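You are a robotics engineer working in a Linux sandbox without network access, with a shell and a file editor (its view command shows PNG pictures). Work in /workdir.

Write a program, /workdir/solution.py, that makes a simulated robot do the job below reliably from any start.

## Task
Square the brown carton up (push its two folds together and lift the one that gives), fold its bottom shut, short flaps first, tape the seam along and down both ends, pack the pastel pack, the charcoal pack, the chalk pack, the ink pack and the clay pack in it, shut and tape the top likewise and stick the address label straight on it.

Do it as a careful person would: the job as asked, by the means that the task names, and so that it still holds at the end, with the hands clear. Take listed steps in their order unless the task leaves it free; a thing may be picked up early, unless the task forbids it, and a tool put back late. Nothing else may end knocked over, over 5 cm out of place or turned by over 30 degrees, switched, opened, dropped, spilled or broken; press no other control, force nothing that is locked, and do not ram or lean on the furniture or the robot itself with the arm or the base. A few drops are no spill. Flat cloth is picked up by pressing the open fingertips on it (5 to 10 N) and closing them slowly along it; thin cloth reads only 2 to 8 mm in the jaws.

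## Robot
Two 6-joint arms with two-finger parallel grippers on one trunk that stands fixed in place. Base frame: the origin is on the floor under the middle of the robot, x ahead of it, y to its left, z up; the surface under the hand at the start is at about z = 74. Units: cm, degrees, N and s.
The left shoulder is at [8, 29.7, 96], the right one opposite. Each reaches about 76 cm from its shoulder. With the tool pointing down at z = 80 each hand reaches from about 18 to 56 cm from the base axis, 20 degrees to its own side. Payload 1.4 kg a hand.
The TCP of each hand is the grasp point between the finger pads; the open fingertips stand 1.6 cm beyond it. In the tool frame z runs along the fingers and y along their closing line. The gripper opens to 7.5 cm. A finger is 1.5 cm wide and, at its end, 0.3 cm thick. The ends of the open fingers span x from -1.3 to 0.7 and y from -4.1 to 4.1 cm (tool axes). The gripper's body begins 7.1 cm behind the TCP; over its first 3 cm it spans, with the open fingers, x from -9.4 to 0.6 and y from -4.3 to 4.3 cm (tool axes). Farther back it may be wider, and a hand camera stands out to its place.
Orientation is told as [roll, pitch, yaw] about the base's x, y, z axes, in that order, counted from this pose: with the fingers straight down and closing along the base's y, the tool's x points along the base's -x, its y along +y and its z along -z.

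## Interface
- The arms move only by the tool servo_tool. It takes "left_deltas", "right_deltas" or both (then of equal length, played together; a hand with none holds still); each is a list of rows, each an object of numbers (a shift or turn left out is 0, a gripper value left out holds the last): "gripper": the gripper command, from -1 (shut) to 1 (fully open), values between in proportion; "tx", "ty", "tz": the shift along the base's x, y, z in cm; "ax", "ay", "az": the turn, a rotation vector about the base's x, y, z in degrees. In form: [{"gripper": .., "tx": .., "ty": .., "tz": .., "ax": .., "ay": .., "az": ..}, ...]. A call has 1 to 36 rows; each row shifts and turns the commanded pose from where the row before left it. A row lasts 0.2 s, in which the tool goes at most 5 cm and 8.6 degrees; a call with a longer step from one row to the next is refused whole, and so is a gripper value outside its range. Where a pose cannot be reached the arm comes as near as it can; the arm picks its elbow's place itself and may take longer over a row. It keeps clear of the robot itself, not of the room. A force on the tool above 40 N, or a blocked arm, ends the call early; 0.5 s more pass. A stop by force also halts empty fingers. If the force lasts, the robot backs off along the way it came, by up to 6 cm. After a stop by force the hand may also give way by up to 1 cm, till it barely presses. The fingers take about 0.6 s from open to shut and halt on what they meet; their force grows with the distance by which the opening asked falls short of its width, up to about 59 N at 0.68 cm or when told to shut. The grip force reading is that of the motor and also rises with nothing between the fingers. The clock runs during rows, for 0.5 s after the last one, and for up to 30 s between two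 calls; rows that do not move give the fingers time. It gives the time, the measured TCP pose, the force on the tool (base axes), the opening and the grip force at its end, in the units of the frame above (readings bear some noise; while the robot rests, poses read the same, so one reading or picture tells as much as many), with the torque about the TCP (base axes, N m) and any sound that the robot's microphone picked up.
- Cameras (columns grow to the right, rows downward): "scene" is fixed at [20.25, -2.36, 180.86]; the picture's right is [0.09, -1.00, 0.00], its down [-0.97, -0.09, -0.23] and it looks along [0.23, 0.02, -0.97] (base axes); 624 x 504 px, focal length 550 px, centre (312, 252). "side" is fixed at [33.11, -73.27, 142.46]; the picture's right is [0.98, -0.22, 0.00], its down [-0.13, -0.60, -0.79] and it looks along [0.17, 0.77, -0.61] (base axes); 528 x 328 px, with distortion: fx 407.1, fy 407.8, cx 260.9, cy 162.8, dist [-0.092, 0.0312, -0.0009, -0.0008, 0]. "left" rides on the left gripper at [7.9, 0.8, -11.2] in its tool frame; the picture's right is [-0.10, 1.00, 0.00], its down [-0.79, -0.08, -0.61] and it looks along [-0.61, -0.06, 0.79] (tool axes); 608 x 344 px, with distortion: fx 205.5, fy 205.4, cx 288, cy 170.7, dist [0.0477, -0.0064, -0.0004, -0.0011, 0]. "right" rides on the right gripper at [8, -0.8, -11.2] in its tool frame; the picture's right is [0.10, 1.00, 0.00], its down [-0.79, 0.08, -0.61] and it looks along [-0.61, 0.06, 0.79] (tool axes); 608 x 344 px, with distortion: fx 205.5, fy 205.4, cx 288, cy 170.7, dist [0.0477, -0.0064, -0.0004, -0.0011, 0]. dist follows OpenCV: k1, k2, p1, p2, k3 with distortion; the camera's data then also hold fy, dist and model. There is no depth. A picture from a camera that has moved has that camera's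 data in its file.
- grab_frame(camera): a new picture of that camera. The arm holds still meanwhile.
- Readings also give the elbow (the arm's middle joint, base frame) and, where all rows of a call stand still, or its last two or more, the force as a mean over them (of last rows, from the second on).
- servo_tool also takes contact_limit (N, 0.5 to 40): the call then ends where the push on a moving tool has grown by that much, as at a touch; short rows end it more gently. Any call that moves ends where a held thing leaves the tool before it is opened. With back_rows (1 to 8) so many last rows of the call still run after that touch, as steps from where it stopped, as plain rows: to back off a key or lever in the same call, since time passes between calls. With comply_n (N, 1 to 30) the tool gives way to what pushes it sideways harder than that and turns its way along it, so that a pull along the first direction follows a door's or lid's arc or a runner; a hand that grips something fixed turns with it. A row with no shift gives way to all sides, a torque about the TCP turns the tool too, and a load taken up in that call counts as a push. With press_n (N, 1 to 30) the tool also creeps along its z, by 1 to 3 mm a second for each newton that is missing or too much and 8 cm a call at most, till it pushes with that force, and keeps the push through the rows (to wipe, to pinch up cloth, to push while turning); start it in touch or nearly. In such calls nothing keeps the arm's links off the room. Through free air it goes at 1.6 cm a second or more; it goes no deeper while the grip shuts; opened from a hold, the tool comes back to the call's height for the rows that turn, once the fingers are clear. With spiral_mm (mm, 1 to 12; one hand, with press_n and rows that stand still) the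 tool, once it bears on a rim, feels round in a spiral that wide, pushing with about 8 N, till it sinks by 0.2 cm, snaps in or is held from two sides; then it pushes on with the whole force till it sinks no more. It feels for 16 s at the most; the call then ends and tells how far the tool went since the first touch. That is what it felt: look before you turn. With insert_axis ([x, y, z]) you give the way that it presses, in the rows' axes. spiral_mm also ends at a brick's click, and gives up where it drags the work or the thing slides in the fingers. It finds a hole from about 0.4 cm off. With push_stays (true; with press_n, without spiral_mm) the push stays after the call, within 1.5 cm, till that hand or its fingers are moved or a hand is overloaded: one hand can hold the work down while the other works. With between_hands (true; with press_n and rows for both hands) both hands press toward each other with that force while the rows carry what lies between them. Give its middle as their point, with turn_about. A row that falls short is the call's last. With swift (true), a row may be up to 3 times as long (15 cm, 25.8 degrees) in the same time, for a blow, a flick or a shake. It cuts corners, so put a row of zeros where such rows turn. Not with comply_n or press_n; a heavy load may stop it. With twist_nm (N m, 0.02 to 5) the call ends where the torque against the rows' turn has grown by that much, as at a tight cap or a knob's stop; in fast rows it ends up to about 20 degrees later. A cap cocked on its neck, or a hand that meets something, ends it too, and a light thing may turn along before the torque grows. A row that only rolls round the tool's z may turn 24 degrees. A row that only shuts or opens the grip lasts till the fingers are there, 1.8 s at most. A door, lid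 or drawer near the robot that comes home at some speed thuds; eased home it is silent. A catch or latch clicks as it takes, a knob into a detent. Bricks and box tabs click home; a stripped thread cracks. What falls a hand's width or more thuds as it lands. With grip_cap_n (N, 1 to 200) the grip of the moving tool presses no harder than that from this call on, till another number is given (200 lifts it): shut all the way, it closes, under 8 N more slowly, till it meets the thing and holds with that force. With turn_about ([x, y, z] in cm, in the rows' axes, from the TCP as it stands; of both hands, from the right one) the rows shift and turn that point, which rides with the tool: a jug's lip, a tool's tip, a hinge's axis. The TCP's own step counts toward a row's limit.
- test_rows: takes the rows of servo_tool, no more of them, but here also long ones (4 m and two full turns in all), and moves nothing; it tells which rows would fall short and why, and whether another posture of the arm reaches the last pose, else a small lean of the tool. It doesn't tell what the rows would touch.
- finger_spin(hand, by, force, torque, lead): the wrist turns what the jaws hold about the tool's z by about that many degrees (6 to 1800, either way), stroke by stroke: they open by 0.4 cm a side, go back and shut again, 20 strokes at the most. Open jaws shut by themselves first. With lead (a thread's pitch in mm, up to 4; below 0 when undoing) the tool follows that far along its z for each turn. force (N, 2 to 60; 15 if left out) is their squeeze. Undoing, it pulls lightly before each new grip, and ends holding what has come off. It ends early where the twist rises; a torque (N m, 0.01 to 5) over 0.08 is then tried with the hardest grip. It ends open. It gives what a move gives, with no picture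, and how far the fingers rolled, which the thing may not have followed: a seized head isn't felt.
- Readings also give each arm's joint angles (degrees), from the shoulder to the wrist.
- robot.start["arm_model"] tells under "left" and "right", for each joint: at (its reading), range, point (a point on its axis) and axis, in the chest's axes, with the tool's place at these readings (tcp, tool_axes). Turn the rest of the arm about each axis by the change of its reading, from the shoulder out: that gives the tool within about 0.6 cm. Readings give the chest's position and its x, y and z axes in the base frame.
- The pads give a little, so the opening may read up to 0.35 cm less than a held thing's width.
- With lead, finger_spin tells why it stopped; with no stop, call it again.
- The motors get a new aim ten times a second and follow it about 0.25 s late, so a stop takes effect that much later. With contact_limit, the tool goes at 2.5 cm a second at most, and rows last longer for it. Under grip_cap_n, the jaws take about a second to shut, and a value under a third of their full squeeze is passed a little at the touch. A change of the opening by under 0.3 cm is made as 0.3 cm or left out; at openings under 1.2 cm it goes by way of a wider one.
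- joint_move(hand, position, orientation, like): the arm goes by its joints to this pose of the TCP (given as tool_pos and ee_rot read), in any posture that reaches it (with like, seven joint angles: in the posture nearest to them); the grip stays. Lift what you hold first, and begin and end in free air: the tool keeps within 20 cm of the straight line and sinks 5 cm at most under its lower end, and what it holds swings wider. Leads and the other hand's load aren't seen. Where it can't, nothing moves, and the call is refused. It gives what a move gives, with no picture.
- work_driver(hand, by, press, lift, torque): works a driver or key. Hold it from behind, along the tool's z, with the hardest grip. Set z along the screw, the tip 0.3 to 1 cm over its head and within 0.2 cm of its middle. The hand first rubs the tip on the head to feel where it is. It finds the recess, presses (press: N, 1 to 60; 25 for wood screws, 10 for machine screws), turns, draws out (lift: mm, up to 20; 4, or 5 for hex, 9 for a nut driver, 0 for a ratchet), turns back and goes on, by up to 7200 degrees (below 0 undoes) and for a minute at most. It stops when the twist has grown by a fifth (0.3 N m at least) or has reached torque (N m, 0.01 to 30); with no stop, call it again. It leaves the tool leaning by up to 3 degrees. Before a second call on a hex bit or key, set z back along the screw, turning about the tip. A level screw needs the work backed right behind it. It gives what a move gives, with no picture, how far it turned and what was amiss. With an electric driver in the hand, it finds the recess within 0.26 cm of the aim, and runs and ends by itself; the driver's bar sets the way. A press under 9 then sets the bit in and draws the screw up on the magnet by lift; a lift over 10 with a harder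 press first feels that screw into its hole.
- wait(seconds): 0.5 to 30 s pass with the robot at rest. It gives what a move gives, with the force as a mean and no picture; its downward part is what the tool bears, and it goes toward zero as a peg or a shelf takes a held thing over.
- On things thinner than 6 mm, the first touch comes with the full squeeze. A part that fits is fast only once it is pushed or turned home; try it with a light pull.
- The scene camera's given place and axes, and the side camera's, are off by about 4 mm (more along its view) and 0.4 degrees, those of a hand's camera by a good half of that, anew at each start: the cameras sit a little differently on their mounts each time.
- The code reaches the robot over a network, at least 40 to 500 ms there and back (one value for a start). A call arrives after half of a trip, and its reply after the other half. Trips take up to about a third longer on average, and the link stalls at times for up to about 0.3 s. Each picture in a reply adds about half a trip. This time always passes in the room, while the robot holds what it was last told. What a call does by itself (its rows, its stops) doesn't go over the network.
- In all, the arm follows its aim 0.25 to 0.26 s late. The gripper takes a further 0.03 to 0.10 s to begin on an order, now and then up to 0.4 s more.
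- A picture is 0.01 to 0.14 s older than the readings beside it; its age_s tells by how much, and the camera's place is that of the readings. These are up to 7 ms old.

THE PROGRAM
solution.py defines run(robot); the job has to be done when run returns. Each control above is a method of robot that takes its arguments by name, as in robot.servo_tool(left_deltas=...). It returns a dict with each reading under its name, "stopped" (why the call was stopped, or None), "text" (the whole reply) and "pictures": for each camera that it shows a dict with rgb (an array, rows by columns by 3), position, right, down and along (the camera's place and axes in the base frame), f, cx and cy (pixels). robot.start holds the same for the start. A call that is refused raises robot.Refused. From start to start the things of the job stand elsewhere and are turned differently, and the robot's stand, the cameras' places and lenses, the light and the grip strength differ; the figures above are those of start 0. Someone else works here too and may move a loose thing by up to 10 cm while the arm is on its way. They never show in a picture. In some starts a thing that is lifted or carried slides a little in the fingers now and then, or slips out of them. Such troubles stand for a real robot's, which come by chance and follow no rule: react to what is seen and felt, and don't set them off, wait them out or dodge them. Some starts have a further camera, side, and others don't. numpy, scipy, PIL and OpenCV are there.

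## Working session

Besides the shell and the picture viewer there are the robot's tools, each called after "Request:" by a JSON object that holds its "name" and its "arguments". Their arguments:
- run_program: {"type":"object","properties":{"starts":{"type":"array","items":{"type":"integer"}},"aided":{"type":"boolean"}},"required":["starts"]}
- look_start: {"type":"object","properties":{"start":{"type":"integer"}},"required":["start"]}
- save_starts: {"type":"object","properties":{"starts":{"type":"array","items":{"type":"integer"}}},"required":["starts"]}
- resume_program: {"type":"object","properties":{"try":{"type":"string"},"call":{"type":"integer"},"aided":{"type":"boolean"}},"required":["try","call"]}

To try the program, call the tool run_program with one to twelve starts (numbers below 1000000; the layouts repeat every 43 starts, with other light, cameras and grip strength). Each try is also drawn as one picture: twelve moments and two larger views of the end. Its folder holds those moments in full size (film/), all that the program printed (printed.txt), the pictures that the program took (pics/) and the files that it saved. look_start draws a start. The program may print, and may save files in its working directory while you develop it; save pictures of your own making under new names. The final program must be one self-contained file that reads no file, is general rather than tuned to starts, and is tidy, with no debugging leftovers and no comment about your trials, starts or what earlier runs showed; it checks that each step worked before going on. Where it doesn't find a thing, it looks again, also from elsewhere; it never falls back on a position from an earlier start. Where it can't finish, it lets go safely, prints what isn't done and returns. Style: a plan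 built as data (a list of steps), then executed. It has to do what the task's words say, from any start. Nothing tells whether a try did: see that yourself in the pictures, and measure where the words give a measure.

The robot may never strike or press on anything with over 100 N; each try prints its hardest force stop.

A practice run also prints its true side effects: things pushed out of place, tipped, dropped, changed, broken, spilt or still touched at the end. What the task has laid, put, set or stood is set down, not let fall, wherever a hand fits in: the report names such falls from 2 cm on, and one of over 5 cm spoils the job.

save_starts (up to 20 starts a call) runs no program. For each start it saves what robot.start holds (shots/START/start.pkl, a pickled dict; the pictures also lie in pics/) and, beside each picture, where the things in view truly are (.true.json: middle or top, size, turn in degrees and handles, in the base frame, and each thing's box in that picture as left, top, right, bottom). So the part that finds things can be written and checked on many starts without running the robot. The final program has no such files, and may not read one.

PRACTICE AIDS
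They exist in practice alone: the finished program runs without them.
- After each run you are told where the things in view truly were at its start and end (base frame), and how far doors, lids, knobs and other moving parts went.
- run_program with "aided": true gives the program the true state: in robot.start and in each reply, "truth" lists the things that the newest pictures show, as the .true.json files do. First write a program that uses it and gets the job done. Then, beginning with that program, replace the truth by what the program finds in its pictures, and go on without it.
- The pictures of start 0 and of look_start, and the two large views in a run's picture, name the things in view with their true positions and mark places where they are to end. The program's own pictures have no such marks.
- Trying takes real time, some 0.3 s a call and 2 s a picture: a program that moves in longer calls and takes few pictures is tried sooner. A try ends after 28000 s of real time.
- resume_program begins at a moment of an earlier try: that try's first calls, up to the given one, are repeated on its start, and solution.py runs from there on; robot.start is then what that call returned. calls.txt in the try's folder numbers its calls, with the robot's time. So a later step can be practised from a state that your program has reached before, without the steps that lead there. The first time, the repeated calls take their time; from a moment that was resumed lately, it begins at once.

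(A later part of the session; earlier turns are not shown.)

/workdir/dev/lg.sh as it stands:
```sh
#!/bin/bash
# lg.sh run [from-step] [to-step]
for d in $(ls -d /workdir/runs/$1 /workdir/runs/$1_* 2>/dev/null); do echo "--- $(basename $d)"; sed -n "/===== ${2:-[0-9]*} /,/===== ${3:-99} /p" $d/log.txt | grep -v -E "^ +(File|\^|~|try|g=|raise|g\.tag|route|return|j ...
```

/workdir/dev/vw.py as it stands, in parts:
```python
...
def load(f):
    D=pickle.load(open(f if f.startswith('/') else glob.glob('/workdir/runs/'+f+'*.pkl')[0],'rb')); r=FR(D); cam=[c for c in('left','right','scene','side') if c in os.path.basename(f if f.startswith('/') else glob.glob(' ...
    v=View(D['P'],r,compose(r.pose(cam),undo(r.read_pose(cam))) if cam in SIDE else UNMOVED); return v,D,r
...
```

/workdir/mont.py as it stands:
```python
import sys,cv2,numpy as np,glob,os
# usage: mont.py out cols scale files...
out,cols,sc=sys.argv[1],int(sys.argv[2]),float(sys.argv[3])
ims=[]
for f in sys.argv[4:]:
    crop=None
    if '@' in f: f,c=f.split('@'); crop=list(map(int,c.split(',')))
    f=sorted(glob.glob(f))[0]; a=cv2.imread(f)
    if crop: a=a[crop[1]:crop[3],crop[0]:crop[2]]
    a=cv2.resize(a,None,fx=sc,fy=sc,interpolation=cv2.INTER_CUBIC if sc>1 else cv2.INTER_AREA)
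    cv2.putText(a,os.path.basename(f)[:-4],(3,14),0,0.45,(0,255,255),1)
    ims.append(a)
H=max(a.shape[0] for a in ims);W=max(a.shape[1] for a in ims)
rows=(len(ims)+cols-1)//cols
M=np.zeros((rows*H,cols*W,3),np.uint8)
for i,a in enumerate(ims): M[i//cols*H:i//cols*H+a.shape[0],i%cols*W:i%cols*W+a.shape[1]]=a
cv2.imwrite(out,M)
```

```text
truly, at the start (base frame, cm): brown carton middle [35.5, 5.5, 74.2], turned -90.0 degrees; pastel pack middle [22.7, 23.6, 75.2], turned -171.0 degrees; brown carton inside top [31.0, 5.5, 81.8], turned -90.0 degrees; charcoal pack middle [30.0, 22.8, 75.1], turned 177.0 degrees; chalk pack middle [53.2, 28.9, 75.4], turned 108.0 degrees; ink pack middle [53.1, 7.2, 76.0], turned 50.0 degrees; clay pack middle [53.0, 19.8, 75.2], turned 100.0 degrees; address label middle [59.5, -21.0, 81.5], turned -90.0 degrees; brown carton left bottom flap middle [27.0, 9.0, 74.8], turned to 0.0 degrees (shut 90.0, open 0.0); brown carton left wall middle [35.5, 9.0, 74.8], turned to 2.0 degrees (shut 90.0, open 0.0); red tape gun middle [37.4, -29.6, 76.9], turned 2.0 degrees; yellow t-shirt middle [43.1, -52.9, 77.2], its own corners (two of the hem, then the upper outer ends) [[43.9, -64.4, 74.2], [46.4, -50.5, 74.1], [38.4, -51.8, 74.1], [45.9, -56.8, 76.3]], the middle of its top edge [42.0, -60.9, 77.8], 20% lying open; brown carton front bottom flap middle [26.6, 5.5, 74.2], turned to 0.0 degrees (shut 90.0, open 0.0); brown carton left top flap middle [44.0, 9.0, 74.8], turned to 0.0 degrees (shut 90.0, open 0.0); brown carton front top flap middle [44.4, 5.5, 74.2], turned to 0.0 degrees (shut 90.0, open 0.0); brown carton right bottom flap middle [27.0, -13.0, 74.4], turned to -0.0 degrees (shut 90.0, open 0.0)
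truly, at the end (base frame, cm): brown carton middle [32.1, -0.6, 79.2], turned 91.0 degrees; pastel pack middle [22.7, 23.6, 75.2], turned -171.0 degrees; brown carton inside top [39.8, -0.4, 74.8], turned 91.0 degrees; charcoal pack middle [34.2, 27.2, 75.1], turned 173.0 degrees; chalk pack middle [53.2, 28.9, 75.4], turned 108.0 degrees; ink pack middle [57.4, 10.7, 76.0], turned 52.0 degrees; clay pack middle [53.0, 19.8, 75.2], turned 100.0 degrees; address label middle [59.5, -21.0, 81.5], turned -90.0 degrees; brown carton front top flap middle [32.1, -0.6, 88.1], turned to -0.3 degrees (shut 90.0, open 0.0); brown carton right top flap middle [39.5, 11.0, 87.7], turned to 0.4 degrees (shut 90.0, open 0.0); brown carton right wall middle [39.6, 11.0, 79.2], turned to 88.4 degrees (shut 90.0, open 0.0); brown carton front bottom flap middle [36.0, -0.5, 74.2], turned to 90.6 degrees (shut 90.0, open 0.0); brown carton right bottom flap middle [39.7, 7.2, 74.9], turned to 95.6 degrees (shut 90.0, open 0.0); brown carton left top flap middle [40.1, -11.4, 87.7], turned to 0.2 degrees (shut 90.0, open 0.0); yellow t-shirt middle [43.1, -52.9, 77.2], its own corners (two of the hem, then the upper outer ends) [[43.9, -64.4, 74.2], [46.4, -50.5, 74.1], [38.4, -51.8, 74.1], [45.9, -56.8, 76.3]], the middle of its top edge [42.0, -60.9, 77.8], 20% lying open; red tape gun middle [36.7, -29.9, 76.9], turned 3.0 degrees
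truly, parts that move: brown carton left bottom flap turns from 90 (shut) to 0 (open) degrees: 0 at the start, 0 to 167.4 on the way, 96.2 at the end; brown carton left wall turns from 90 (shut) to 0 (open) degrees: 2 at the start, 2 to 135 on the way, 88.4 at the end; brown carton front bottom flap turns from 90 (shut) to 0 (open) degrees: 0 at the start, -15 to 90.6 on the way, 90.6 at the end; brown carton left top flap turns from 90 (shut) to 0 (open) degrees: 0 at the start, 0 to 0.2 on the way, 0.2 at the end; brown carton front top flap turns from 90 (shut) to 0 (open) degrees: 0 at the start, -0.6 to 2 on the way, -0.3 at the end; brown carton right bottom flap turns from 90 (shut) to 0 (open) degrees: -0 at the start, -1.2 to 167.9 on the way, 95.6 at the end; brown carton back bottom flap turns from 90 (shut) to 0 (open) degrees: 0 at the start, -1.5 to 90.7 on the way, 90.5 at the end; brown carton right wall turns from 90 (shut) to 0 (open) degrees: 2 at the start, 2 to 104.4 on the way, 88.4 at the end

start 53: the program ran to its end; ended at 1733 s after 1278 calls; force stops 0; side effects: none; picture: runs/126_start53/film.png
truly, at the start (base frame, cm): brown carton middle [50.5, 10.5, 74.2], turned -90.0 degrees; pastel pack middle [45.5, 27.9, 75.2], turned -41.0 degrees; brown carton inside top [46.0, 10.5, 81.8], turned -90.0 degrees; charcoal pack middle [39.3, 36.5, 75.1], turned 92.0 degrees; chalk pack middle [70.9, 8.3, 75.4], turned -44.0 degrees; ink pack middle [67.8, 23.8, 76.0], turned 157.0 degrees; clay pack middle [72.0, 36.3, 75.2], turned 91.0 degrees; address label middle [74.5, -16.0, 81.5], turned -90.0 degrees; brown carton back bottom flap middle [41.6, -4.5, 75.1], turned to 0.0 degrees (shut 90.0, open 0.0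); brown carton left bottom flap middle [42.0, 14.0, 74.8], turned to 0.0 degrees (shut 90.0, open 0.0); brown carton front bottom flap middle [41.6, 10.5, 74.2], turned to 0.0 degrees (shut 90.0, open 0.0); brown carton left wall middle [50.5, 14.0, 74.8], turned to 2.0 degrees (shut 90.0, open 0.0); brown carton back wall middle [50.5, -4.5, 75.1], turned to 178.0 degrees (shut 90.0, open 0.0); brown carton left top flap middle [59.0, 14.0, 74.8], turned to 0.0 degrees (shut 90.0, open 0.0); brown carton front top flap middle [59.4, 10.5, 74.2], turned to 0.0 degrees (shut 90.0, open 0.0); brown carton back top flap middle [59.4, -4.5, 75.1], turned to 0.0 degrees (shut 90.0, open 0.0)
truly, at the end (base frame, cm): brown carton middle [35.2, 0.8, 79.2], turned 79.0 degrees; address label middle [40.7, 0.5, 84.5], turned -11.0 degrees; brown carton front top flap middle [38.9, 0.1, 84.3], turned to 90.6 degrees (shut 90.0, open 0.0); brown carton right top flap middle [44.2, 6.8, 83.3], turned to 98.6 degrees (shut 90.0, open 0.0); brown carton left top flap middle [41.4, -7.7, 83.6], turned to 94.2 degrees (shut 90.0, open 0.0); brown carton front bottom flap middle [38.9, 0.1, 74.2], turned to 90.0 degrees (shut 90.0, open 0.0); brown carton right wall middle [44.8, 10.5, 79.2], turned to 89.3 degrees (shut 90.0, open 0.0); brown carton back top flap middle [46.6, -1.1, 84.3], turned to 90.6 degrees (shut 90.0, open 0.0); brown carton right bottom flap middle [44.1, 6.7, 74.5], turned to 89.7 degrees (shut 90.0, open 0.0); brown carton left wall middle [40.7, -11.5, 79.2], turned to 89.3 degrees (shut 90.0, open 0.0); brown carton back bottom flap middle [46.6, -1.1, 74.2], turned to 90.0 degrees (shut 90.0, open 0.0); brown carton back wall middle [50.3, -1.8,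 79.2], turned to 90.7 degrees (shut 90.0, open 0.0)
truly, parts that move: brown carton back bottom flap turns from 90 (shut) to 0 (open) degrees: 0 at the start, -0.4 to 90.6 on the way, 90 at the end; brown carton left bottom flap turns from 90 (shut) to 0 (open) degrees: 0 at the start, 0 to 159.2 on the way, 89.7 at the end; brown carton front bottom flap turns from 90 (shut) to 0 (open) degrees: 0 at the start, -13.4 to 90.6 on the way, 90 at the end; brown carton left wall turns from 90 (shut) to 0 (open) degrees: 2 at the start, 2 to 135 on the way, 89.3 at the end; brown carton back wall turns from 90 (shut) to 0 (open) degrees: 178 at the start, 45 to 178 on the way, 90.7 at the end; brown carton left top flap turns from 90 (shut) to 0 (open) degrees: 0 at the start, -3.1 to 154.1 on the way, 94.2 at the end; brown carton front top flap turns from 90 (shut) to 0 (open) degrees: 0 at the start, -1.3 to 90.9 on the way, 90.6 at the end; brown carton back top flap turns from 90 (shut) to 0 (open) degrees: 0 at the start, -0.8 to 90.8 on the way, 90.6 at the end

start 64: the program ran to its end; ended at 1632 s after 922 calls; force stops 0; side effects: none; picture: runs/126_start64/film.png
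truly, at the start (base frame, cm): brown carton middle [34.9, 13.5, 74.2], turned -76.0 degrees; pastel pack middle [39.0, 40.8, 75.2], turned 132.0 degrees; brown carton inside top [30.6, 12.5, 81.8], turned -76.0 degrees; charcoal pack middle [63.2, 44.3, 75.1], turned 29.0 degrees; chalk pack middle [62.5, 6.0, 75.4], turned 175.0 degrees; ink pack middle [52.8, 45.6, 76.0], turned -57.0 degrees; clay pack middle [61.2, 30.9, 75.2], turned -84.0 degrees; address label middle [72.5, -11.6, 81.5], turned -91.0 degrees; brown carton back bottom flap middle [29.9, -3.2, 75.1], turned to 0.0 degrees (shut 90.0, open 0.0); brown carton front bottom flap middle [26.3, 11.4, 74.2], turned to 0.0 degrees (shut 90.0, open 0.0); brown carton back wall middle [38.5, -1.0, 75.1], turned to 178.0 degrees (shut 90.0, open 0.0); brown carton left bottom flap middle [25.8, 14.9, 74.8], turned to 0.0 degrees (shut 90.0, open 0.0); brown carton right wall middle [39.4, -4.4, 74.4], turned to 2.0 degrees (shut 90.0, open 0.0); brown carton left wall middle [34.1, 16.9, 74.8], turned to 2.0 degrees (shut 90.0, open 0.0); brown carton back top flap middle [47.2, 1.1, 75.1], turned to 0.0 degrees (shut 90.0, open 0.0); brown carton left top flap middle [42.3, 19.0, 74.8], turned to 0.0 degrees (shut 90.0, open 0.0)
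truly, at the end (base frame, cm): brown carton middle [35.9, 0.8, 79.2], turned 86.0 degrees; address label middle [40.8, 1.0, 84.5], turned -6.0 degrees; brown carton front top flap middle [39.7, 0.5, 84.3], turned to 90.7 degrees (shut 90.0, open 0.0); brown carton right top flap middle [44.1, 7.6, 83.5], turned to 96.0 degrees (shut 90.0, open 0.0); brown carton right wall middle [44.4, 11.3, 79.2], turned to 90.3 degrees (shut 90.0, open 0.0); brown carton front bottom flap middle [39.7, 0.5, 74.2], turned to 90.0 degrees (shut 90.0, open 0.0); brown carton left top flap middle [43.0, -7.2, 83.2], turned to 100.2 degrees (shut 90.0, open 0.0); brown carton back top flap middle [47.4, -0.2, 84.3], turned to 90.6 degrees (shut 90.0, open 0.0); brown carton right bottom flap middle [44.1, 7.5, 74.5], turned to 89.7 degrees (shut 90.0, open 0.0); brown carton left wall middle [42.7, -11.0, 79.2], turned to 90.3 degrees (shut 90.0, open 0.0); yellow t-shirt middle [48.1, -42.9, 77.2], its own corners (two of the hem, then the upper outer ends) [[48.9, -54.4, 74.2], [51.4, -40.5, 74.1], [43.4, -41.8, 74.1], [50.9, -46.8, 76.3]], the middle of its top edge [47.0, -50.9, 77.8], 20% lying open
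truly, parts that move: brown carton back bottom flap turns from 90 (shut) to 0 (open) degrees: 0 at the start, -1.3 to 90.6 on the way, 90 at the end; brown carton front bottom flap turns from 90 (shut) to 0 (open) degrees: 0 at the start, -14 to 90.7 on the way, 90 at the end; brown carton back wall turns from 90 (shut) to 0 (open) degrees: 178 at the start, 45 to 178 on the way, 89.7 at the end; brown carton left bottom flap turns from 90 (shut) to 0 (open) degrees: 0 at the start, 0 to 151.9 on the way, 89.7 at the end; brown carton right wall turns from 90 (shut) to 0 (open) degrees: 2 at the start, 2 to 101.6 on the way, 90.3 at the end; brown carton left wall turns from 90 (shut) to 0 (open) degrees: 2 at the start, 2 to 135 on the way, 90.3 at the end; brown carton back top flap turns from 90 (shut) to 0 (open) degrees: 0 at the start, -0.6 to 90.7 on the way, 90.6 at the end; brown carton left top flap turns from 90 (shut) to 0 (open) degrees: 0 at the start, -2.5 to 168.2 on the way, 100.2 at the end

start 69: the program ran to its end; ended at 1687 s after 966 calls; force stops 0; side effects: none; picture: runs/126_start69/film.png
truly, at the start (base frame, cm): brown carton middle [50.5, 5.5, 74.2], turned -90.0 degrees; pastel pack middle [45.6, 23.6, 75.2], turned -179.0 degrees; brown carton inside top [46.0, 5.5, 81.8], turned -90.0 degrees; charcoal pack middle [48.0, 34.6, 75.1], turned 123.0 degrees; chalk pack middle [60.2, 27.2, 75.4], turned -52.0 degrees; ink pack middle [71.6, 18.6, 76.0], turned -81.0 degrees; clay pack middle [72.4, 8.7, 75.2], turned -89.0 degrees; address label middle [73.8, -25.0, 81.5], turned -82.0 degrees; brown carton back bottom flap middle [41.6, -9.5, 75.1], turned to 0.0 degrees (shut 90.0, open 0.0); brown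 carton back wall middle [50.5, -9.5, 75.1], turned to 178.0 degrees (shut 90.0, open 0.0); brown carton front bottom flap middle [41.6, 5.5, 74.2], turned to 0.0 degrees (shut 90.0, open 0.0); brown carton left bottom flap middle [42.0, 9.0, 74.8], turned to 0.0 degrees (shut 90.0, open 0.0); brown carton left wall middle [50.5, 9.0, 74.8], turned to 2.0 degrees (shut 90.0, open 0.0); red tape gun middle [51.1, -27.6, 76.9], turned 3.0 degrees; brown carton back top flap middle [59.4, -9.5, 75.1], turned to 0.0 degrees (shut 90.0, open 0.0); brown carton front top flap middle [59.4, 5.5, 74.2], turned to 0.0 degrees (shut 90.0, open 0.0)
truly, at the end (base frame, cm): brown carton middle [35.9, 0.3, 79.2], turned 79.0 degrees; pastel pack middle [47.3, -1.2, 75.9], turned 172.0 degrees; brown carton inside top [43.4, -1.1, 74.8], turned 79.0 degrees; charcoal pack middle [39.9, -0.8, 75.8], turned -10.0 degrees; chalk pack middle [41.0, -1.1, 78.3], turned 171.0 degrees; ink pack middle [46.5, -1.8, 79.1], turned 173.0 degrees; clay pack middle [40.3, -0.1, 80.9], turned -101.0 degrees; address label middle [40.6, -0.2, 84.5], turned -11.0 degrees; brown carton front top flap middle [39.6, -0.4, 84.3], turned to 90.5 degrees (shut 90.0, open 0.0); brown carton right top flap middle [45.0, 6.5, 83.3], turned to 100.0 degrees (shut 90.0, open 0.0); brown carton left top flap middle [42.0, -8.1, 83.1], turned to 102.1 degrees (shut 90.0, open 0.0); brown carton right wall middle [45.6, 10.2, 79.2], turned to 87.4 degrees (shut 90.0, open 0.0); brown carton back top flap middle [47.4, -1.2, 84.3], turned to 90.4 degrees (shut 90.0, open 0.0); brown carton right bottom flap middle [45.0, 6.4, 74.5], turned to 89.7 degrees (shut 90.0, open 0.0); brown carton left wall middle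 [41.4, -11.8, 79.2], turned to 87.4 degrees (shut 90.0, open 0.0); brown carton left bottom flap middle [42.0, -8.0, 74.5], turned to 89.7 degrees (shut 90.0, open 0.0)
truly, parts that move: brown carton back bottom flap turns from 90 (shut) to 0 (open) degrees: 0 at the start, -1.9 to 90.4 on the way, 90 at the end; brown carton back wall turns from 90 (shut) to 0 (open) degrees: 178 at the start, 45 to 178 on the way, 92.6 at the end; brown carton front bottom flap turns from 90 (shut) to 0 (open) degrees: 0 at the start, -13.6 to 90.6 on the way, 90 at the end; brown carton left bottom flap turns from 90 (shut) to 0 (open) degrees: 0 at the start, 0 to 165.8 on the way, 89.7 at the end; brown carton left wall turns from 90 (shut) to 0 (open) degrees: 2 at the start, 2 to 135 on the way, 87.4 at the end; brown carton back top flap turns from 90 (shut) to 0 (open) degrees: 0 at the start, -1.3 to 90.6 on the way, 90.4 at the end; brown carton front top flap turns from 90 (shut) to 0 (open) degrees: 0 at the start, -1.5 to 90.6 on the way, 90.5 at the end; brown carton left top flap turns from 90 (shut) to 0 (open) degrees: 0 at the start, -1.4 to 169.4 on the way, 102.1 at the end

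start 78: the program ran to its end; ended at 1055 s after 727 calls; force stops 1, the hardest at 49 N; side effects: none; picture: runs/126_start78/film.png
truly, at the start (base frame, cm): brown carton middle [35.5, 5.5, 74.2], turned -90.0 degrees; pastel pack middle [38.4, 23.1, 75.2], turned 158.0 degrees; brown carton inside top [31.0, 5.5, 81.8], turned -90.0 degrees; charcoal pack middle [29.0, 35.0, 75.1], turned -93.0 degrees; chalk pack middle [58.2, 10.1, 75.4], turned -117.0 degrees; ink pack middle [41.7, 38.7, 76.0], turned -110.0 degrees; clay pack middle [57.5, 1.4, 75.2], turned -103.0 degrees; address label middle [59.5, -21.0, 81.5], turned -90.0 degrees; red tape gun middle [37.4, -29.6, 76.9], turned 2.0 degrees; yellow t-shirt middle [43.1, -52.8, 77.2], its own corners (two of the hem, then the upper outer ends) [[43.9, -64.4, 74.2], [46.4, -50.5, 74.1], [38.4, -51.8, 74.1], [45.9, -56.8, 76.3]], the middle of its top edge [42.1, -60.8, 77.8], 20% lying open; brown carton left wall middle [35.5, 9.0, 74.8], turned to 2.0 degrees (shut 90.0, open 0.0); brown carton left bottom flap middle [27.0, 9.0, 74.8], turned to 0.0 degrees (shut 90.0, open 0.0); brown carton left top flap middle [44.0, 9.0, 74.8], turned to 0.0 degrees (shut 90.0, open 0.0); brown carton front bottom flap middle [26.6, 5.5, 74.2], turned to 0.0 degrees (shut 90.0, open 0.0); brown carton front top flap middle [44.4, 5.5, 74.2], turned to 0.0 degrees (shut 90.0, open 0.0); brown carton right bottom flap middle [27.0, -13.0, 74.4], turned to -0.0 degrees (shut 90.0, open 0.0)
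truly, at the end (base frame, cm): brown carton middle [40.5, -3.4, 79.2], turned 73.0 degrees; pastel pack middle [51.9, -5.7, 75.8], turned 163.0 degrees; brown carton inside top [47.9, -5.6, 74.8], turned 73.0 degrees; charcoal pack middle [43.4, -5.3, 75.8], turned 166.0 degrees; chalk pack middle [46.4, -4.4, 78.3], turned 162.0 degrees; ink pack middle [52.2, -7.0, 78.9], turned 161.0 degrees; clay pack middle [44.3, -4.7, 80.9], turned -108.0 degrees; address label middle [59.5, -21.0, 81.5], turned -90.0 degrees; yellow t-shirt middle [43.1, -52.8, 77.2], its own corners (two of the hem, then the upper outer ends) [[43.9, -64.4, 74.2], [46.4, -50.5, 74.1], [38.4, -51.8, 74.1], [45.9, -56.8, 76.3]], the middle of its top edge [42.1, -60.8, 77.8], 20% lying open; red tape gun middle [37.2, -29.9, 76.9], turned 5.0 degrees; brown carton front top flap middle [40.6, -3.4, 88.1], turned to 1.1 degrees (shut 90.0, open 0.0)
truly, parts that move: brown carton left wall turns from 90 (shut) to 0 (open) degrees: 2 at the start, 2 to 135 on the way, 88.4 at the end; brown carton left bottom flap turns from 90 (shut) to 0 (open) degrees: 0 at the start, 0 to 167.5 on the way, 89.7 at the end; brown carton left top flap turns from 90 (shut) to 0 (open) degrees: 0 at the start, -1.4 to 169.7 on the way, 99.9 at the end; brown carton front bottom flap turns from 90 (shut) to 0 (open) degrees: 0 at the start, -14.8 to 90.7 on the way, 90 at the end; brown carton front top flap turns from 90 (shut) to 0 (open) degrees: 0 at the start, -5 to 1.5 on the way, 1.1 at the end; brown carton right bottom flap turns from 90 (shut) to 0 (open) degrees: -0 at the start, -1.8 to 157.2 on the way, 89.7 at the end; brown carton right wall turns from 90 (shut) to 0 (open) degrees: 2 at the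 start, 2 to 104.9 on the way, 88.4 at the end; brown carton back bottom flap turns from 90 (shut) to 0 (open) degrees: 0 at the start, 0 to 90.5 on the way, 90 at the end

start 79: the program ran to its end; ended at 420 s after 197 calls; force stops 0; side effects: none; picture: runs/126_start79/film.png
truly, at the start (base frame, cm): brown carton middle [35.5, 5.5, 74.2], turned -90.0 degrees; pastel pack middle [23.3, 30.4, 75.2], turned 78.0 degrees; brown carton inside top [31.0, 5.5, 81.8], turned -90.0 degrees; charcoal pack middle [34.6, 36.1, 75.1], turned -178.0 degrees; chalk pack middle [56.7, 0.3, 75.4], turned 99.0 degrees; ink pack middle [57.7, 35.4, 76.0], turned -19.0 degrees; clay pack middle [55.2, 18.1, 75.2], turned 46.0 degrees; address label middle [59.5, -21.0, 81.5], turned -90.0 degrees; red tape gun middle [37.4, -29.6, 76.9], turned 2.0 degrees; yellow t-shirt middle [43.1, -52.8, 77.2], its own corners (two of the hem, then the upper outer ends) [[43.9, -64.4, 74.2], [46.4, -50.5, 74.1], [38.4, -51.8, 74.1], [45.9, -56.8, 76.3]], the middle of its top edge [42.1, -60.8, 77.8], 20% lying open; brown carton left bottom flap middle [27.0, 9.0, 74.8], turned to 0.0 degrees (shut 90.0, open 0.0); brown carton left wall middle [35.5, 9.0, 74.8], turned to 2.0 degrees (shut 90.0, open 0.0); brown carton front bottom flap middle [26.6, 5.5, 74.2], turned to 0.0 degrees (shut 90.0, open 0.0); brown carton left top flap middle [44.0, 9.0, 74.8], turned to 0.0 degrees (shut 90.0, open 0.0); brown carton front top flap middle [44.4, 5.5, 74.2], turned to 0.0 degrees (shut 90.0, open 0.0); brown carton right bottom flap middle [27.0, -13.0, 74.4], turned to -0.0 degrees (shut 90.0, open 0.0)
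truly, at the end (base frame, cm): brown carton middle [38.1, -17.0, 76.1], turned 75.0 degrees; pastel pack middle [23.3, 30.4, 75.2], turned 78.0 degrees; charcoal pack middle [34.6, 36.1, 75.1], turned -178.0 degrees; chalk pack middle [46.6, 22.6, 75.4], turned 101.0 degrees; ink pack middle [57.7, 35.4, 76.0], turned -19.0 degrees; clay pack middle [55.7, 18.7, 75.2], turned 38.0 degrees; address label middle [59.5, -21.0, 81.5], turned -90.0 degrees; brown carton right bottom flap middle [34.5, 3.0, 77.7], turned to 0.1 degrees (shut 90.0, open 0.0); brown carton back bottom flap middle [33.3, -0.2, 75.8], turned to 0.4 degrees (shut 90.0, open 0.0); brown carton front bottom flap middle [29.5, -14.8, 76.1], turned to 0.3 degrees (shut 90.0, open 0.0); yellow t-shirt middle [43.1, -52.8, 77.2], its own corners (two of the hem, then the upper outer ends) [[43.9, -64.4, 74.2], [46.4, -50.5, 74.1], [38.4, -51.8, 74.1], [45.9, -56.8, 76.3]], the middle of its top edge [42.1, -60.8, 77.8], 20% lying open; red tape gun middle [37.2, -29.9, 77.4], turned 2.0 degrees; brown carton right wall middle [42.8, 0.8, 77.7], turned to 8.1 degrees (shut 90.0, open 0.0); brown carton back wall middle [41.9, -2.4, 75.7], turned to 172.0 degrees (shut 90.0, open 0.0); brown carton left bottom flap middle [29.1, -18.1, 74.2], turned to 0.0 degrees (shut 90.0, open 0.0); brown carton left wall middle [37.3, -20.3, 74.2], turned to 8.1 degrees (shut 90.0, open 0.0)
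truly, parts that move: brown carton left bottom flap turns from 90 (shut) to 0 (open) degrees: 0 at the start, -1.8 to 1.4 on the way, 0 at the end; brown carton left wall turns from 90 (shut) to 0 (open) degrees: 2 at the start, 2 to 135 on the way, 8.1 at the end; brown carton front bottom flap turns from 90 (shut) to 0 (open) degrees: 0 at the start, -0.8 to 4.3 on the way, 0.3 at the end; brown carton left top flap turns from 90 (shut) to 0 (open) degrees: 0 at the start, -3.4 to 0.1 on the way, 0.1 at the end; brown carton front top flap turns from 90 (shut) to 0 (open) degrees: 0 at the start, 0 to 0.6 on the way, 0.6 at the end; brown carton right bottom flap turns from 90 (shut) to 0 (open) degrees: -0 at the start, -0 to 1.3 on the way, 0.1 at the end; brown carton back bottom flap turns from 90 (shut) to 0 (open) degrees: 0 at the start, 0 to 5.1 on the way, 0.4 at the end; brown carton right wall turns from 90 (shut) to 0 (open) degrees: 2 at the start, 2 to 105.9 on the way, 8.1 at the end
```

```bash
cd /workdir; cat dev/tr.sh; for s in 2 3 7 16 30 37 48 53 64 69 78 79; do echo "--- $s"; awk '/=====/{st=$2} /TROUBLE/{t=$2; getline; print st, t, $0} /UNDONE/{print}' runs/126_start$s/log.txt | cut -c1-150; done
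```

```text
#!/bin/bash
# tr.sh RUN : troubles of each start
for d in /workdir/runs/$1_*; do echo "--- $(basename $d) last: $(grep ===== $d/log.txt | tail -1) $(grep UNDONE $d/log.txt)"; awk '/^=====/{st=$2} /TROUBLE/{t=$2; getline; print st,t,$0} /!!/{print st,$0}' $d/log.txt | sed -E 's/Could not [^:]*: //' | cut -c1-${W:-170}; done
--- 2
25 [880] Could not check the top's tape: the carton would not follow the fingers
25 [891] Could not check the top's tape: the tape does not cover the seam
24 [964] Could not tape the top: the move was stopped: stopped in row 3 (left hand): the force on the tool passed its limit at 40 N (the readings are 
24 [1004] Could not tape the top: the move was stopped: stopped in row 2 (left hand): the force on the tool passed its limit at 42 N (the readings are
24 [1043] the move was stopped: stopped in row 1 (left hand): the force on the tool passed its limit at 41 N (the readings are from after the stop); t
--- 3
7 [121] Could not stand it bottom up: the fingers missed the flap
7 [132] Could not stand it bottom up: the fingers missed the flap
7 [146] Could not stand it bottom up: the move was stopped: out of reach
UNDONE ['stand it bottom up', "fold the bottom's right short flap", "fold the bottom's left short flap", "fold the bottom's far long flap", "fold the 
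--- 7
16 [470] Could not pack the charcoal pack: the hand did not get down into the carton
16 [501] Could not pack the charcoal pack: the hand did not get down into the carton
16 [532] Could not pack the charcoal pack: the hand did not get down into the carton
UNDONE ['pack the charcoal pack', 'pack the chalk pack', 'pack the ink pack', 'pack the clay pack', "fold the top's right short flap", "fold the top's
--- 16
13 [425] Could not check the bottom's tape: the tape does not cover the left end
12 [466] Could not tape the bottom: the fingers slid off the long flaps
12 [501] Could not tape the bottom: the fingers slid off the long flaps
12 [535] Could not tape the bottom: the fingers slid off the long flaps
UNDONE ['tape the bottom', "check the bottom's tape", 'turn it over', 'pack the pastel pack', 'pack the charcoal pack', 'pack the chalk pack', 'pack t
--- 30
15 [443] Could not pack the pastel pack: the fingers missed the pastel pack
19 [587] Could not pack the clay pack: the clay is nowhere to be seen
19 [601] Could not pack the clay pack: the clay is nowhere to be seen
19 [615] Could not pack the clay pack: the clay is nowhere to be seen
UNDONE ['pack the clay pack', "fold the top's right short flap", "fold the top's left short flap", "fold the top's far long flap", "fold the top's nea
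--- 37
25 [895] Could not check the top's tape: the tape does not cover the left end
24 [964] Could not tape the top: the move was stopped: stopped in row 2 (left hand): the force on the tool passed its limit at 40 N (the readings are 
24 [1006] Could not tape the top: the move was stopped: stopped in row 1 (left hand): the force on the tool passed its limit at 40 N (the readings are
24 [1134] Could not tape the top: the roller did not get over the first edge
29 [1153] the move was stopped: stopped in row 4 (right hand): the force on the tool passed its limit at 54 N (the readings are from after the stop); 
--- 48
15 [521] Could not pack the pastel pack: the pastel pack cannot be reached
15 [603] Could not pack the pastel pack: the pastel pack cannot be reached
15 [682] Could not pack the pastel pack: the pastel pack cannot be reached
UNDONE ['pack the pastel pack', 'pack the charcoal pack', 'pack the chalk pack', 'pack the ink pack', 'pack the clay pack', "fold the top's right shor
--- 53
8 [169] Could not fold the bottom's right short flap: the move was stopped: out of reach
25 [932] Could not check the top's tape: the tape does not cover the seam
UNDONE []
--- 64
UNDONE []
--- 69
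20 [603] Could not fold the top's right short flap: the move was stopped: out of reach
UNDONE []
--- 78
21 [651] Could not fold the top's left short flap: the fingers slid off the left flap
21 [670] Could not fold the top's left short flap: the fingers slid off the left flap
21 [689] Could not fold the top's left short flap: the fingers slid off the left flap
29 [701] Could not put the gun back: the move was stopped: stopped in row 4 (right hand): the force on the tool passed its limit at 49 N (the readings
UNDONE ["fold the top's left short flap", "fold the top's far long flap", "fold the top's near long flap", 'tape the top', "check the top's tape", 'ta
--- 79
7 [155] Could not stand it bottom up: the fingers missed the flap
7 [165] Could not stand it bottom up: the move was stopped: out of reach
7 [173] Could not stand it bottom up: the move was stopped: out of reach
UNDONE ['stand it bottom up', "fold the bottom's right short flap", "fold the bottom's left short flap", "fold the bottom's far long flap", "fold the 
```

```bash
cd /workdir; for s in 3 79; do W=190 dev/lg.sh 126_start$s 6 8 | head -34; done; sed -n '/^def open_up/,$p' parts/p5_square.py
```

```text
--- 126_start3
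===== 6 square the carton up
[56 t121] seek flat [33.5 -2.8 111.6] err [0.6 -0.6 -0.4]
[56 t121] flat goal [33.5 -2.8 111.6] [36. -3. 98.] [11. 3.] [0. 0.] 
[59 t130] seek flat [33.3 -2.7 112.1] err [0.4 -0.5 0.1]
[66 t146] seek pastel [26.5 24.9 330.9] err [0.5 -0.2 -0.1]
[66 t146] seek charcoal [30.3 36.8 294.8] err [0.7 -0.1 0.8]
[66 t146] seek chalk [46. 37.3 -7.2] err [0.8 -0.1 -1.2]
[66 t146] seek ink [61.8 20.5 261. ] err [1.2 -0.5 -2. ]
[66 t146] seek clay [50. 24.2 68.7] err [1.1 -0.4 -0.3]
[67 t146] seek flat [35.6 -2.7 101.2] err [0.4 -0.6 -0.8]
[67 t146] flat goal [35.6 -2.7 101.2] [36. -3. 98.] [0.1 0. ] [0. 0.] 
[70 t159] seek flat [35.7 -2.7 101.1] err [0.4 -0.7 -0.9]
[72 t165] touch 0 0.0 [[31.7 16.9 73.9], [39.7 -22.2 73.3]] [-1.5 1.9 6.8] [1. 1. 2.6] 
[74 t169] height 0.1 
[79 t177] gaps 17 [37.4 37.7 37.6 37.5 36.1] | c [34.7 -1.5 80.2] yaw 101 shear 33 
[84 t187] seek flat [35.4 -3.3 103.1] err [0.6 -0.5 0.1]
[88 t193] straddled 0.2 | c [34.8 -2.8 75.2] yaw 103 shear 6 
[90 t198] height 0.1 
[94 t205] gaps 14 [37.1 36.4 36.2 36. ] | c [35. -2.3 80.7] yaw 103 shear 37 
[96 t207] opening 50 [-0.2 -1.9 -0.2] [0. 0.6 0.1] | c [36. -2.6 83.6] yaw 101 shear 57 
[98 t210] opening 65 [-0.3 -2.2 -0.2] [0. 1.2 0.3] | c [38. -0.5 85.8] yaw 96 shear 77 
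[100 t212] opening 74 [-0.5 -0.8 -0.3] [0. 1.5 0.5] | c [38.6 2.2 86.8] yaw 94 
[102 t214] opening 82 [-0.6 -0.3 -0.1] [0. 1.6 0.5] | c [39. 4.2 87.1] yaw 92 shear 100 
[104 t216] opening 88 [-0.2 0.6 0.3] [0. 1.4 0.3] | c [39.3 4.1 87.3] yaw 94 shear 106 
[109 t227] leant [0. 0.5 17.3] | c [38.7 -0.2 82.1] yaw 93 shear 135 
[110 t229] tipping 0 [0.2 0.2 15.6] [-0.7 0. 4.6] 
[111 t231] tipping 2 [-0.9 -0.7 13.1] [-0.1 0.9 0.4] 
[112 t233] tipping 3.5 [-1.3 -1.3 11.3] [-1.8 3.3 4.3] 
[114 t254] bent [-1.3 -1.4 11.3] | c [37.3 1.2 79.6] yaw 91 shear 135 
[116 t258] seek tube [39. -7.5 91.6 89. ] err [0.4 -0.8 -0.4] 
===== 7 stand it bottom up
[118 t266] seek tube [39.4 -7.8 91.5 88.3] err [0.8 -1. -0.5] 
[121 t272] pinched 3.2 | c [38.8 -6.6 83.2] yaw 93 fb3
--- 126_start79
===== 6 square the carton up
[93 t195] seek flat [34.1 -1.7 100.5] err [-0.3 0.1 -0.5]
[93 t195] flat goal [34.1 -1.7 100.5] [34.1 -1.7 100.5] [0. 0.] [0. 0.] 
[96 t204] seek flat [34.1 -1.8 100.5] err [-0.3 0.1 -0.5]
[98 t210] touch 0 0.0 [[30.4 17.8 74.3], [37.8 -21.3 74. ]] [-1.6 4.9 11.6] [0.2 0.1 7.4] 
[100 t214] height 0.1 
[105 t222] gaps 17 [37.6 37.9 37.8 37.7 36.3] | c [34.1 -1.4 80.2] yaw 101 shear 33 
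[110 t231] seek flat [34.4 -2.5 101.8] err [0.1 0.2 0.8]
[114 t237] straddled 0.1 | c [34.4 -2.6 75.1] yaw 101 shear 6 
[116 t241] height 0.1 
[120 t248] gaps 14 [37.4 36.6 36.5 36.3] | c [34.9 -2.4 80.6] yaw 102 shear 36 
[122 t250] opening 50 [-0.3 -2.5 0.2] [0. 0.8 -0.1] | c [36. -3.4 83.2] yaw 100 shear 54 
[124 t253] opening 65 [-0.7 -2.4 -0.5] [0. 1.5 0.3] | c [38. -1.5 85.6] yaw 96 shear 76 
[126 t255] opening 74 [-0.7 -0.7 -0. ] [0. 1.7 0.3] | c [39.1 1.3 86.6] yaw 95 
[128 t257] opening 82 [-0.6 -0.2 -0.1] [0. 1.7 0.3] | c [40. 3.6 86.8] yaw 93 shear 99 
[130 t259] opening 88 [-0.1 0.7 0.2] [0. 1.5 0.2] | c [40.3 3.6 86.9] yaw 94 shear 106 
[135 t269] leant [0.6 0. 17.9] | c [41.4 -2. 82.2] yaw 98 shear 135 
[136 t271] tipping 0 [0.2 0.4 16.3] [-1.8 1.4 5.2] 
[137 t272] tipping 2 [0.4 -1.8 16.1] [-1.2 1.2 3.2] 
[138 t274] tipping 3.5 [0.6 -3.6 15.6] [-1.2 0.2 3.7] 
[139 t275] tipping 4.5 [0.4 -4.3 15.1] [-1.9 2.6 3.8] 
[140 t276] tipping 5 [0.2 -4.7 15. ] [-3. 2.4 5.8] 
[141 t277] tipping 6 [0. -5.2 14.8] [-3.8 4.9 5.3] 
[142 t279] tipping 7 [-0.5 -6.4 14.7] [-3.2 4. 6.2] 
[143 t280] tipping 8 [-1. -7.6 14.5] [-4.3 1.5 5.7] 
[144 t281] tipping 9 [-1.5 -8.5 14.4] [-5.8 4.9 6.3] 
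[146 t302] bent [-1.6 -8.7 14.4] | c [40.1 -6.4 82.8] yaw 101 shear 135 bb5 bt8 lt-3
[148 t306] seek tube None 
[150 t311] seek tube [38.9 -9.4 82.8 86.5] err [0. -0.7 -0.2] 
===== 7 stand it bottom up
[152 t316] seek tube [39.2 -8.7 82.8 89.3] err [0.2 0.1 -0.2] 
[155 t322] pinched 3.4 | c [39.3 -8.4 83.2] yaw 85 fb4
TROUBLE [155] Failed stand_up:289
def open_up(job, aside):
    """Opens the buckled carton while sliding it to the work place. Tells where its right fold then is."""
    start, first = at_height(job.spot("right", SHUT_TIP), TABLE + 0.6), job.places["flat"][2]
    end = lying_spot(job) + vec(aside, -4, 0.6)
    lag, lead = 0 * Z, 0 * Z
    for angle, share, lean, up, seat, push in ((50, 0.2, 4, 0.2, 1, None), (65, 0.55, 15, 0.5, 1, None), (74, 0.8, 23, 0.8, 1, None),
                                               (82, 1, 28, 1, 1, None), (88, 1, 30, 1, 3, 1.5)):
        foot, yaw = start + share * (end - start), first + share * (90 - first)
        aim, force = on_corner(foot + 0.7 * lag * (1, 1, 0), yaw, angle, seat, push)
        pusher = bearing("right", SHUT_TIP, foot + up * Z + lead, fold_axes("right", yaw, lean), (0.7 - force @ wall_way(yaw, 0)) * wall_way(yaw, 0) - 0.7 * Z)
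        job.follow({"left": [aim], "right": [pusher]}, speed=1.5, spin=3)
        lag = job.spot("right", SHUT_TIP) - foot - up * Z
        lead = np.clip(lead - lag * (0, 0.3, 0.7), (0, -1, -0.3), (0, 2.5, 1))
        dbg(job, "opening", angle, lag, lead, "truth")
    foot = at_height(job.spot("right", SHUT_TIP), TABLE + 0.5)
    job.line("left", on_corner(foot, 90, 88, 3, 1.5)[0], speed=1.5)
    job.shift("right", 5 * Z - 6 * Y, speed=2)
    job.solids["carton"] = standing((foot[0] - aside, foot[1] + HALF_SHORT, 90), (16.5, 25, 22.8))
    job.park("right")
    return foot


def set_creases(job, foot):
    """Pushes the carton past square and onto a long side, and holds it there till its creases have set. It springs back to square."""
    def on_top(aside, z, angle, force):
        return bearing("left", OUTER_TIP, at_height(foot - aside * Y, z), fold_axes("left", 90, 5 + angle / 2, PITCH), -force * Z)

    job.places["tube"] = vec(lying_spot(job)[0], foot[1] - 3, 90)
    job.line("left", *[on_corner(foot, 90, angle, 3, 1.5)[0] for angle in (105, 120, 132)], speed=2, spin=4)
    dbg(job, "leant", job.spot("left", notch(132)) - foot, "truth")
    for aside in (0, 2, 3.5, 4.5, 5, 6, 7, 8, 9):
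        job.line("left", on_top(aside, job.spot("left", OUTER_TIP)[2] - 0.5, 45, 6), speed=1.2, spin=4, hold=1)
        dbg(job, "tipping", aside, job.spot("left", OUTER_TIP) - foot, job.force("left"))
        if job.spot("left", OUTER_TIP)[2] < TABLE + 12:
            break
    job.wait(20)
    tip = job.spot("left", OUTER_TIP)
    dbg(job, "bent", tip - foot, "truth")
    rising = [on_top(10.7 + (foot[1] - tip[1] - 10.7) * cos(angle) / cos(45), max(foot[2] + 15.3 * sin(angle), tip[2]), angle, force)
              for angle, force in ((60, 2), (75, 0), (90, 0))]
    job.line("left", *rising, shifted(rising[-1], 5 * Z), speed=1.5, hold=2)
    job.note("tube", vec(lying_spot(job)[0], tip[1], 90))
    if tip[2] < TABLE + 9:
        raise Failed("the carton got away while its creases were bent")


def square(job):
    if "tube" in job.places and job.seek(job.view(), "tube"):
        return
    for height in (0, 0.3, 0.45):
        slide_flat(job)
        aside = reach_folds(job)
        floor = job.spot("left", SHUT_TIP)[2]
        job.loosened = job.loosened or loosen(job, height)
        if job.loosened:
            straddle_fold(job, floor)
            folds = Folds(job, OUTER_TIP)
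            if folds.buckle(15, 0):
                set_creases(job, open_up(job, aside))
                job.find("tube")
                return
            folds.lay_down(15)
            job.loosened = False
        job.follow({hand: [shifted(job.aim[hand], 7 * Z)] for hand in SIDE})
    raise Failed("neither fold gave")


def flap_pinch(centre, yaw, tipped, lead, depth=5):
    """The pose that holds the upper flap of the lying carton when that is tipped up by an angle."""
    body = turn(Z, yaw - 90) @ turn(Y, tipped)
    flap = body @ turn(Y, lead)
    return placing(TIP, centre + body @ vec(-4.7, 2.5, 7.5) - (FLAP - depth) * flap[:, 0], flap @ turn(Z, -48) @ frame(X, Y))


def stand_up(job):
    """Takes the carton by a bottom flap and stands it on its top flaps."""
    def entering(depth, lead, up):
        point, rotation = flap_pinch(centre, yaw, 0, 0, depth)
        return placing(TIP, point + rotation @ TIP + up * Z, turn(axes(place)[0], lead) @ rotation)

    job.park("right")
    if "carton" in job.places and not job.seek(job.view(), "tube"):
        job.find("carton")
        return
    for _ in range(3):
        place = job.places["tube"]
        centre, yaw = at_height(place, TABLE + HALF_SHORT + 0.1) + 2 * HALF_SHORT * cos(place[3]) * axes(place)[0], place[2]
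        job.travel("left", entering(-3, 25, 2), width=OPEN, hold=1)
        if not job.moved("tube", 2):
            break
    job.line("left", entering(4.5, 20, 0.7), speed=1.5, hold=1)
    job.grip("left", 0, grip_cap_n=200)
    dbg(job, "pinched", job.width("left"), "truth")
    if not 0.1 < job.width("left") < 1:
        raise Failed("the fingers missed the flap")
    job.places["carton"], path = vec(*job.work, FOLDING_YAW), []
    for tipped in range(10, 91, 8):
        share = np.interp(tipped, (16, 70), (0, 1))
        at = at_height(centre + share * (at_height(job.work, 0) - centre), TABLE + 2.5 + 12.5 * sin(tipped) + HALF_SHORT * cos(tipped))
        path.append(flap_pinch(at, yaw + share * (FOLDING_YAW - yaw), tipped, np.interp(tipped, (10, 45, 90), (15, 5, 10)), 4.5))
    job.line("left", *path, speed=2.5, spin=5, hold=2)
    dbg(job, "hung", "truth")
    stood = at_height(job.work, 86.4)
    job.line("left", flap_pinch(stood + 0.2 * Z, FOLDING_YAW, 90, 4, 4.5), flap_pinch(stood, FOLDING_YAW, 90, 0, 4.5), speed=1, spin=3, hold=1)
    job.grip("left", 3.75)
    job.line("left", flap_pinch(stood, FOLDING_YAW, 90, 0, -2.5), speed=2, hold=1)
    job.note("carton", job.places["carton"])
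    job.find("carton")
```

```bash
cd /workdir; grep -h "pinched" runs/12[2346]_start*/log.txt | cut -c1-90 | awk '{print $4}' | sort | uniq -c; ls runs/126_start3 | grep s07 | grep png; grep -E "pinched|CHECKPOINT 06" runs/126_start3/log.txt; python3 mont.py v/m.png 2 1 $(ls runs/126_start3/p*_s07_scene.png | head -2) runs/126_start3/film.png 2>/dev/null >/dev/null; ls runs/126_start3/pics | tail -60 | tr '\n' ' ' | cut -c1-900
```

```text
      6 0.0
      5 0.2
     20 0.3
      1 3.2
      2 3.4
p030_s07_scene.png
p031_s07_scene.png
p032_s07_scene.png
p033_s07_scene.png
p034_s07_scene.png
CHECKPOINT 06 call 116 t 258.9
[121 t272] pinched 3.2 | c [38.8 -6.6 83.2] yaw 93 shear 86 fb3
[132 t298] pinched 3.4 | c [31.8 -7.4 84. ] yaw 91 shear 69 
062_right.json 062_right.png 070_scene.json 070_scene.png 074_scene.json 074_scene.png 082_scene.json 082_scene.png 083_scene.json 083_scene.png 087_scene.json 087_scene.png 097_scene.json 097_scene.png 102_scene.json 102_scene.png 106_scene.json 106_scene.png 113_scene.json 113_scene.png 115_scene.json 115_scene.png 117_scene.json 117_scene.png 119_scene.json 119_scene.png 121_scene.json 121_scene.png 123_scene.json 123_scene.png 128_scene.json 128_scene.png 134_scene.json 134_scene.png 136_scene.json 136_scene.png 138_scene.json 138_scene.png 141_scene.json 141_scene.png 148_scene.json 148_scene.png 150_scene.json 150_scene.png 153_scene.json 153_scene.png 161_scene.json 161_scene.png 163_scene.json 163_scene.png 176_scene.json 176_scene.png 178_right.json 178_right.png 183_scene.json 183_scene.png 185_right.json 185_right.png 192_scene.json 192_scene.png 
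```

```bash
cd /workdir; sed -n 116,124p runs/126_start3/calls.txt | cut -c1-250; python3 - <<'EOF'
import json,glob
for f in sorted(glob.glob('/workdir/runs/126_start3/pics/*scene.json'))[-16:]:
    j=json.load(open(f)); print(f[-14:],{k:j[k] for k in j if k in('clock','time','age_s')},end='; ')
EOF
python3 mont.py v/m.png 3 1.6 runs/126_start3/pics/{128,134,136}_scene.png@150,60,560,420 2>&1 | tail -1
```

```text
116 259.4 s grab_frame
117 266.5 s servo_tool
118 267.0 s grab_frame
119 269.9 s servo_tool
120 272.0 s servo_tool
121 272.6 s grab_frame
122 273.9 s servo_tool
123 276.0 s servo_tool
124 278.0 s servo_tool
119_scene.json {'age_s': 0.055}; 121_scene.json {'age_s': 0.094}; 123_scene.json {'age_s': 0.085}; 128_scene.json {'age_s': 0.076}; 134_scene.json {'age_s': 0.113}; 136_scene.json {'age_s': 0.056}; 138_scene.json {'age_s': 0.069}; 141_scene.json {'age_s': 0.111}; 148_scene.json {'age_s': 0.101}; 150_scene.json {'age_s': 0.077}; 153_scene.json {'age_s': 0.089}; 161_scene.json {'age_s': 0.114}; 163_scene.json {'age_s': 0.117}; 176_scene.json {'age_s': 0.058}; 183_scene.json {'age_s': 0.064}; 192_scene.json {'age_s': 0.099}; 
```

```bash
cd /workdir; python3 - <<'EOF'
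import re
L=open('/workdir/runs/126_start3/calls.txt').read().split('\n')
k=0
for l in L:
    p=l.split()
    if len(p)>3 and 117<=int(p[0])<=122: print(l)
import pickle,glob
for f in sorted(glob.glob('/workdir/runs/126_start3/p03[0-2]*.pkl')): print(f[-22:],pickle.load(open(f,'rb'))['n'])
EOF
python3 mont.py v/m.png 3 1.3 runs/126_start3/p031_s07_scene.png@150,60,560,420 runs/126_start3/pics/{136,138}_scene.png@150,60,560,420; ls runs/126_start3/film
```

```text
117 266.5 s servo_tool
118 267.0 s grab_frame
119 269.9 s servo_tool
120 272.0 s servo_tool
121 272.6 s grab_frame
122 273.9 s servo_tool
rt3/p030_s07_scene.pkl 118
rt3/p031_s07_scene.pkl 127
rt3/p032_s07_scene.pkl 129
00_0s.png
01_33s.png
02_78s.png
03_108s.png
04_140s.png
05_178s.png
06_211s.png
07_255s.png
08_293s.png
09_315s.png
10_343s.png
11_376s.png
```

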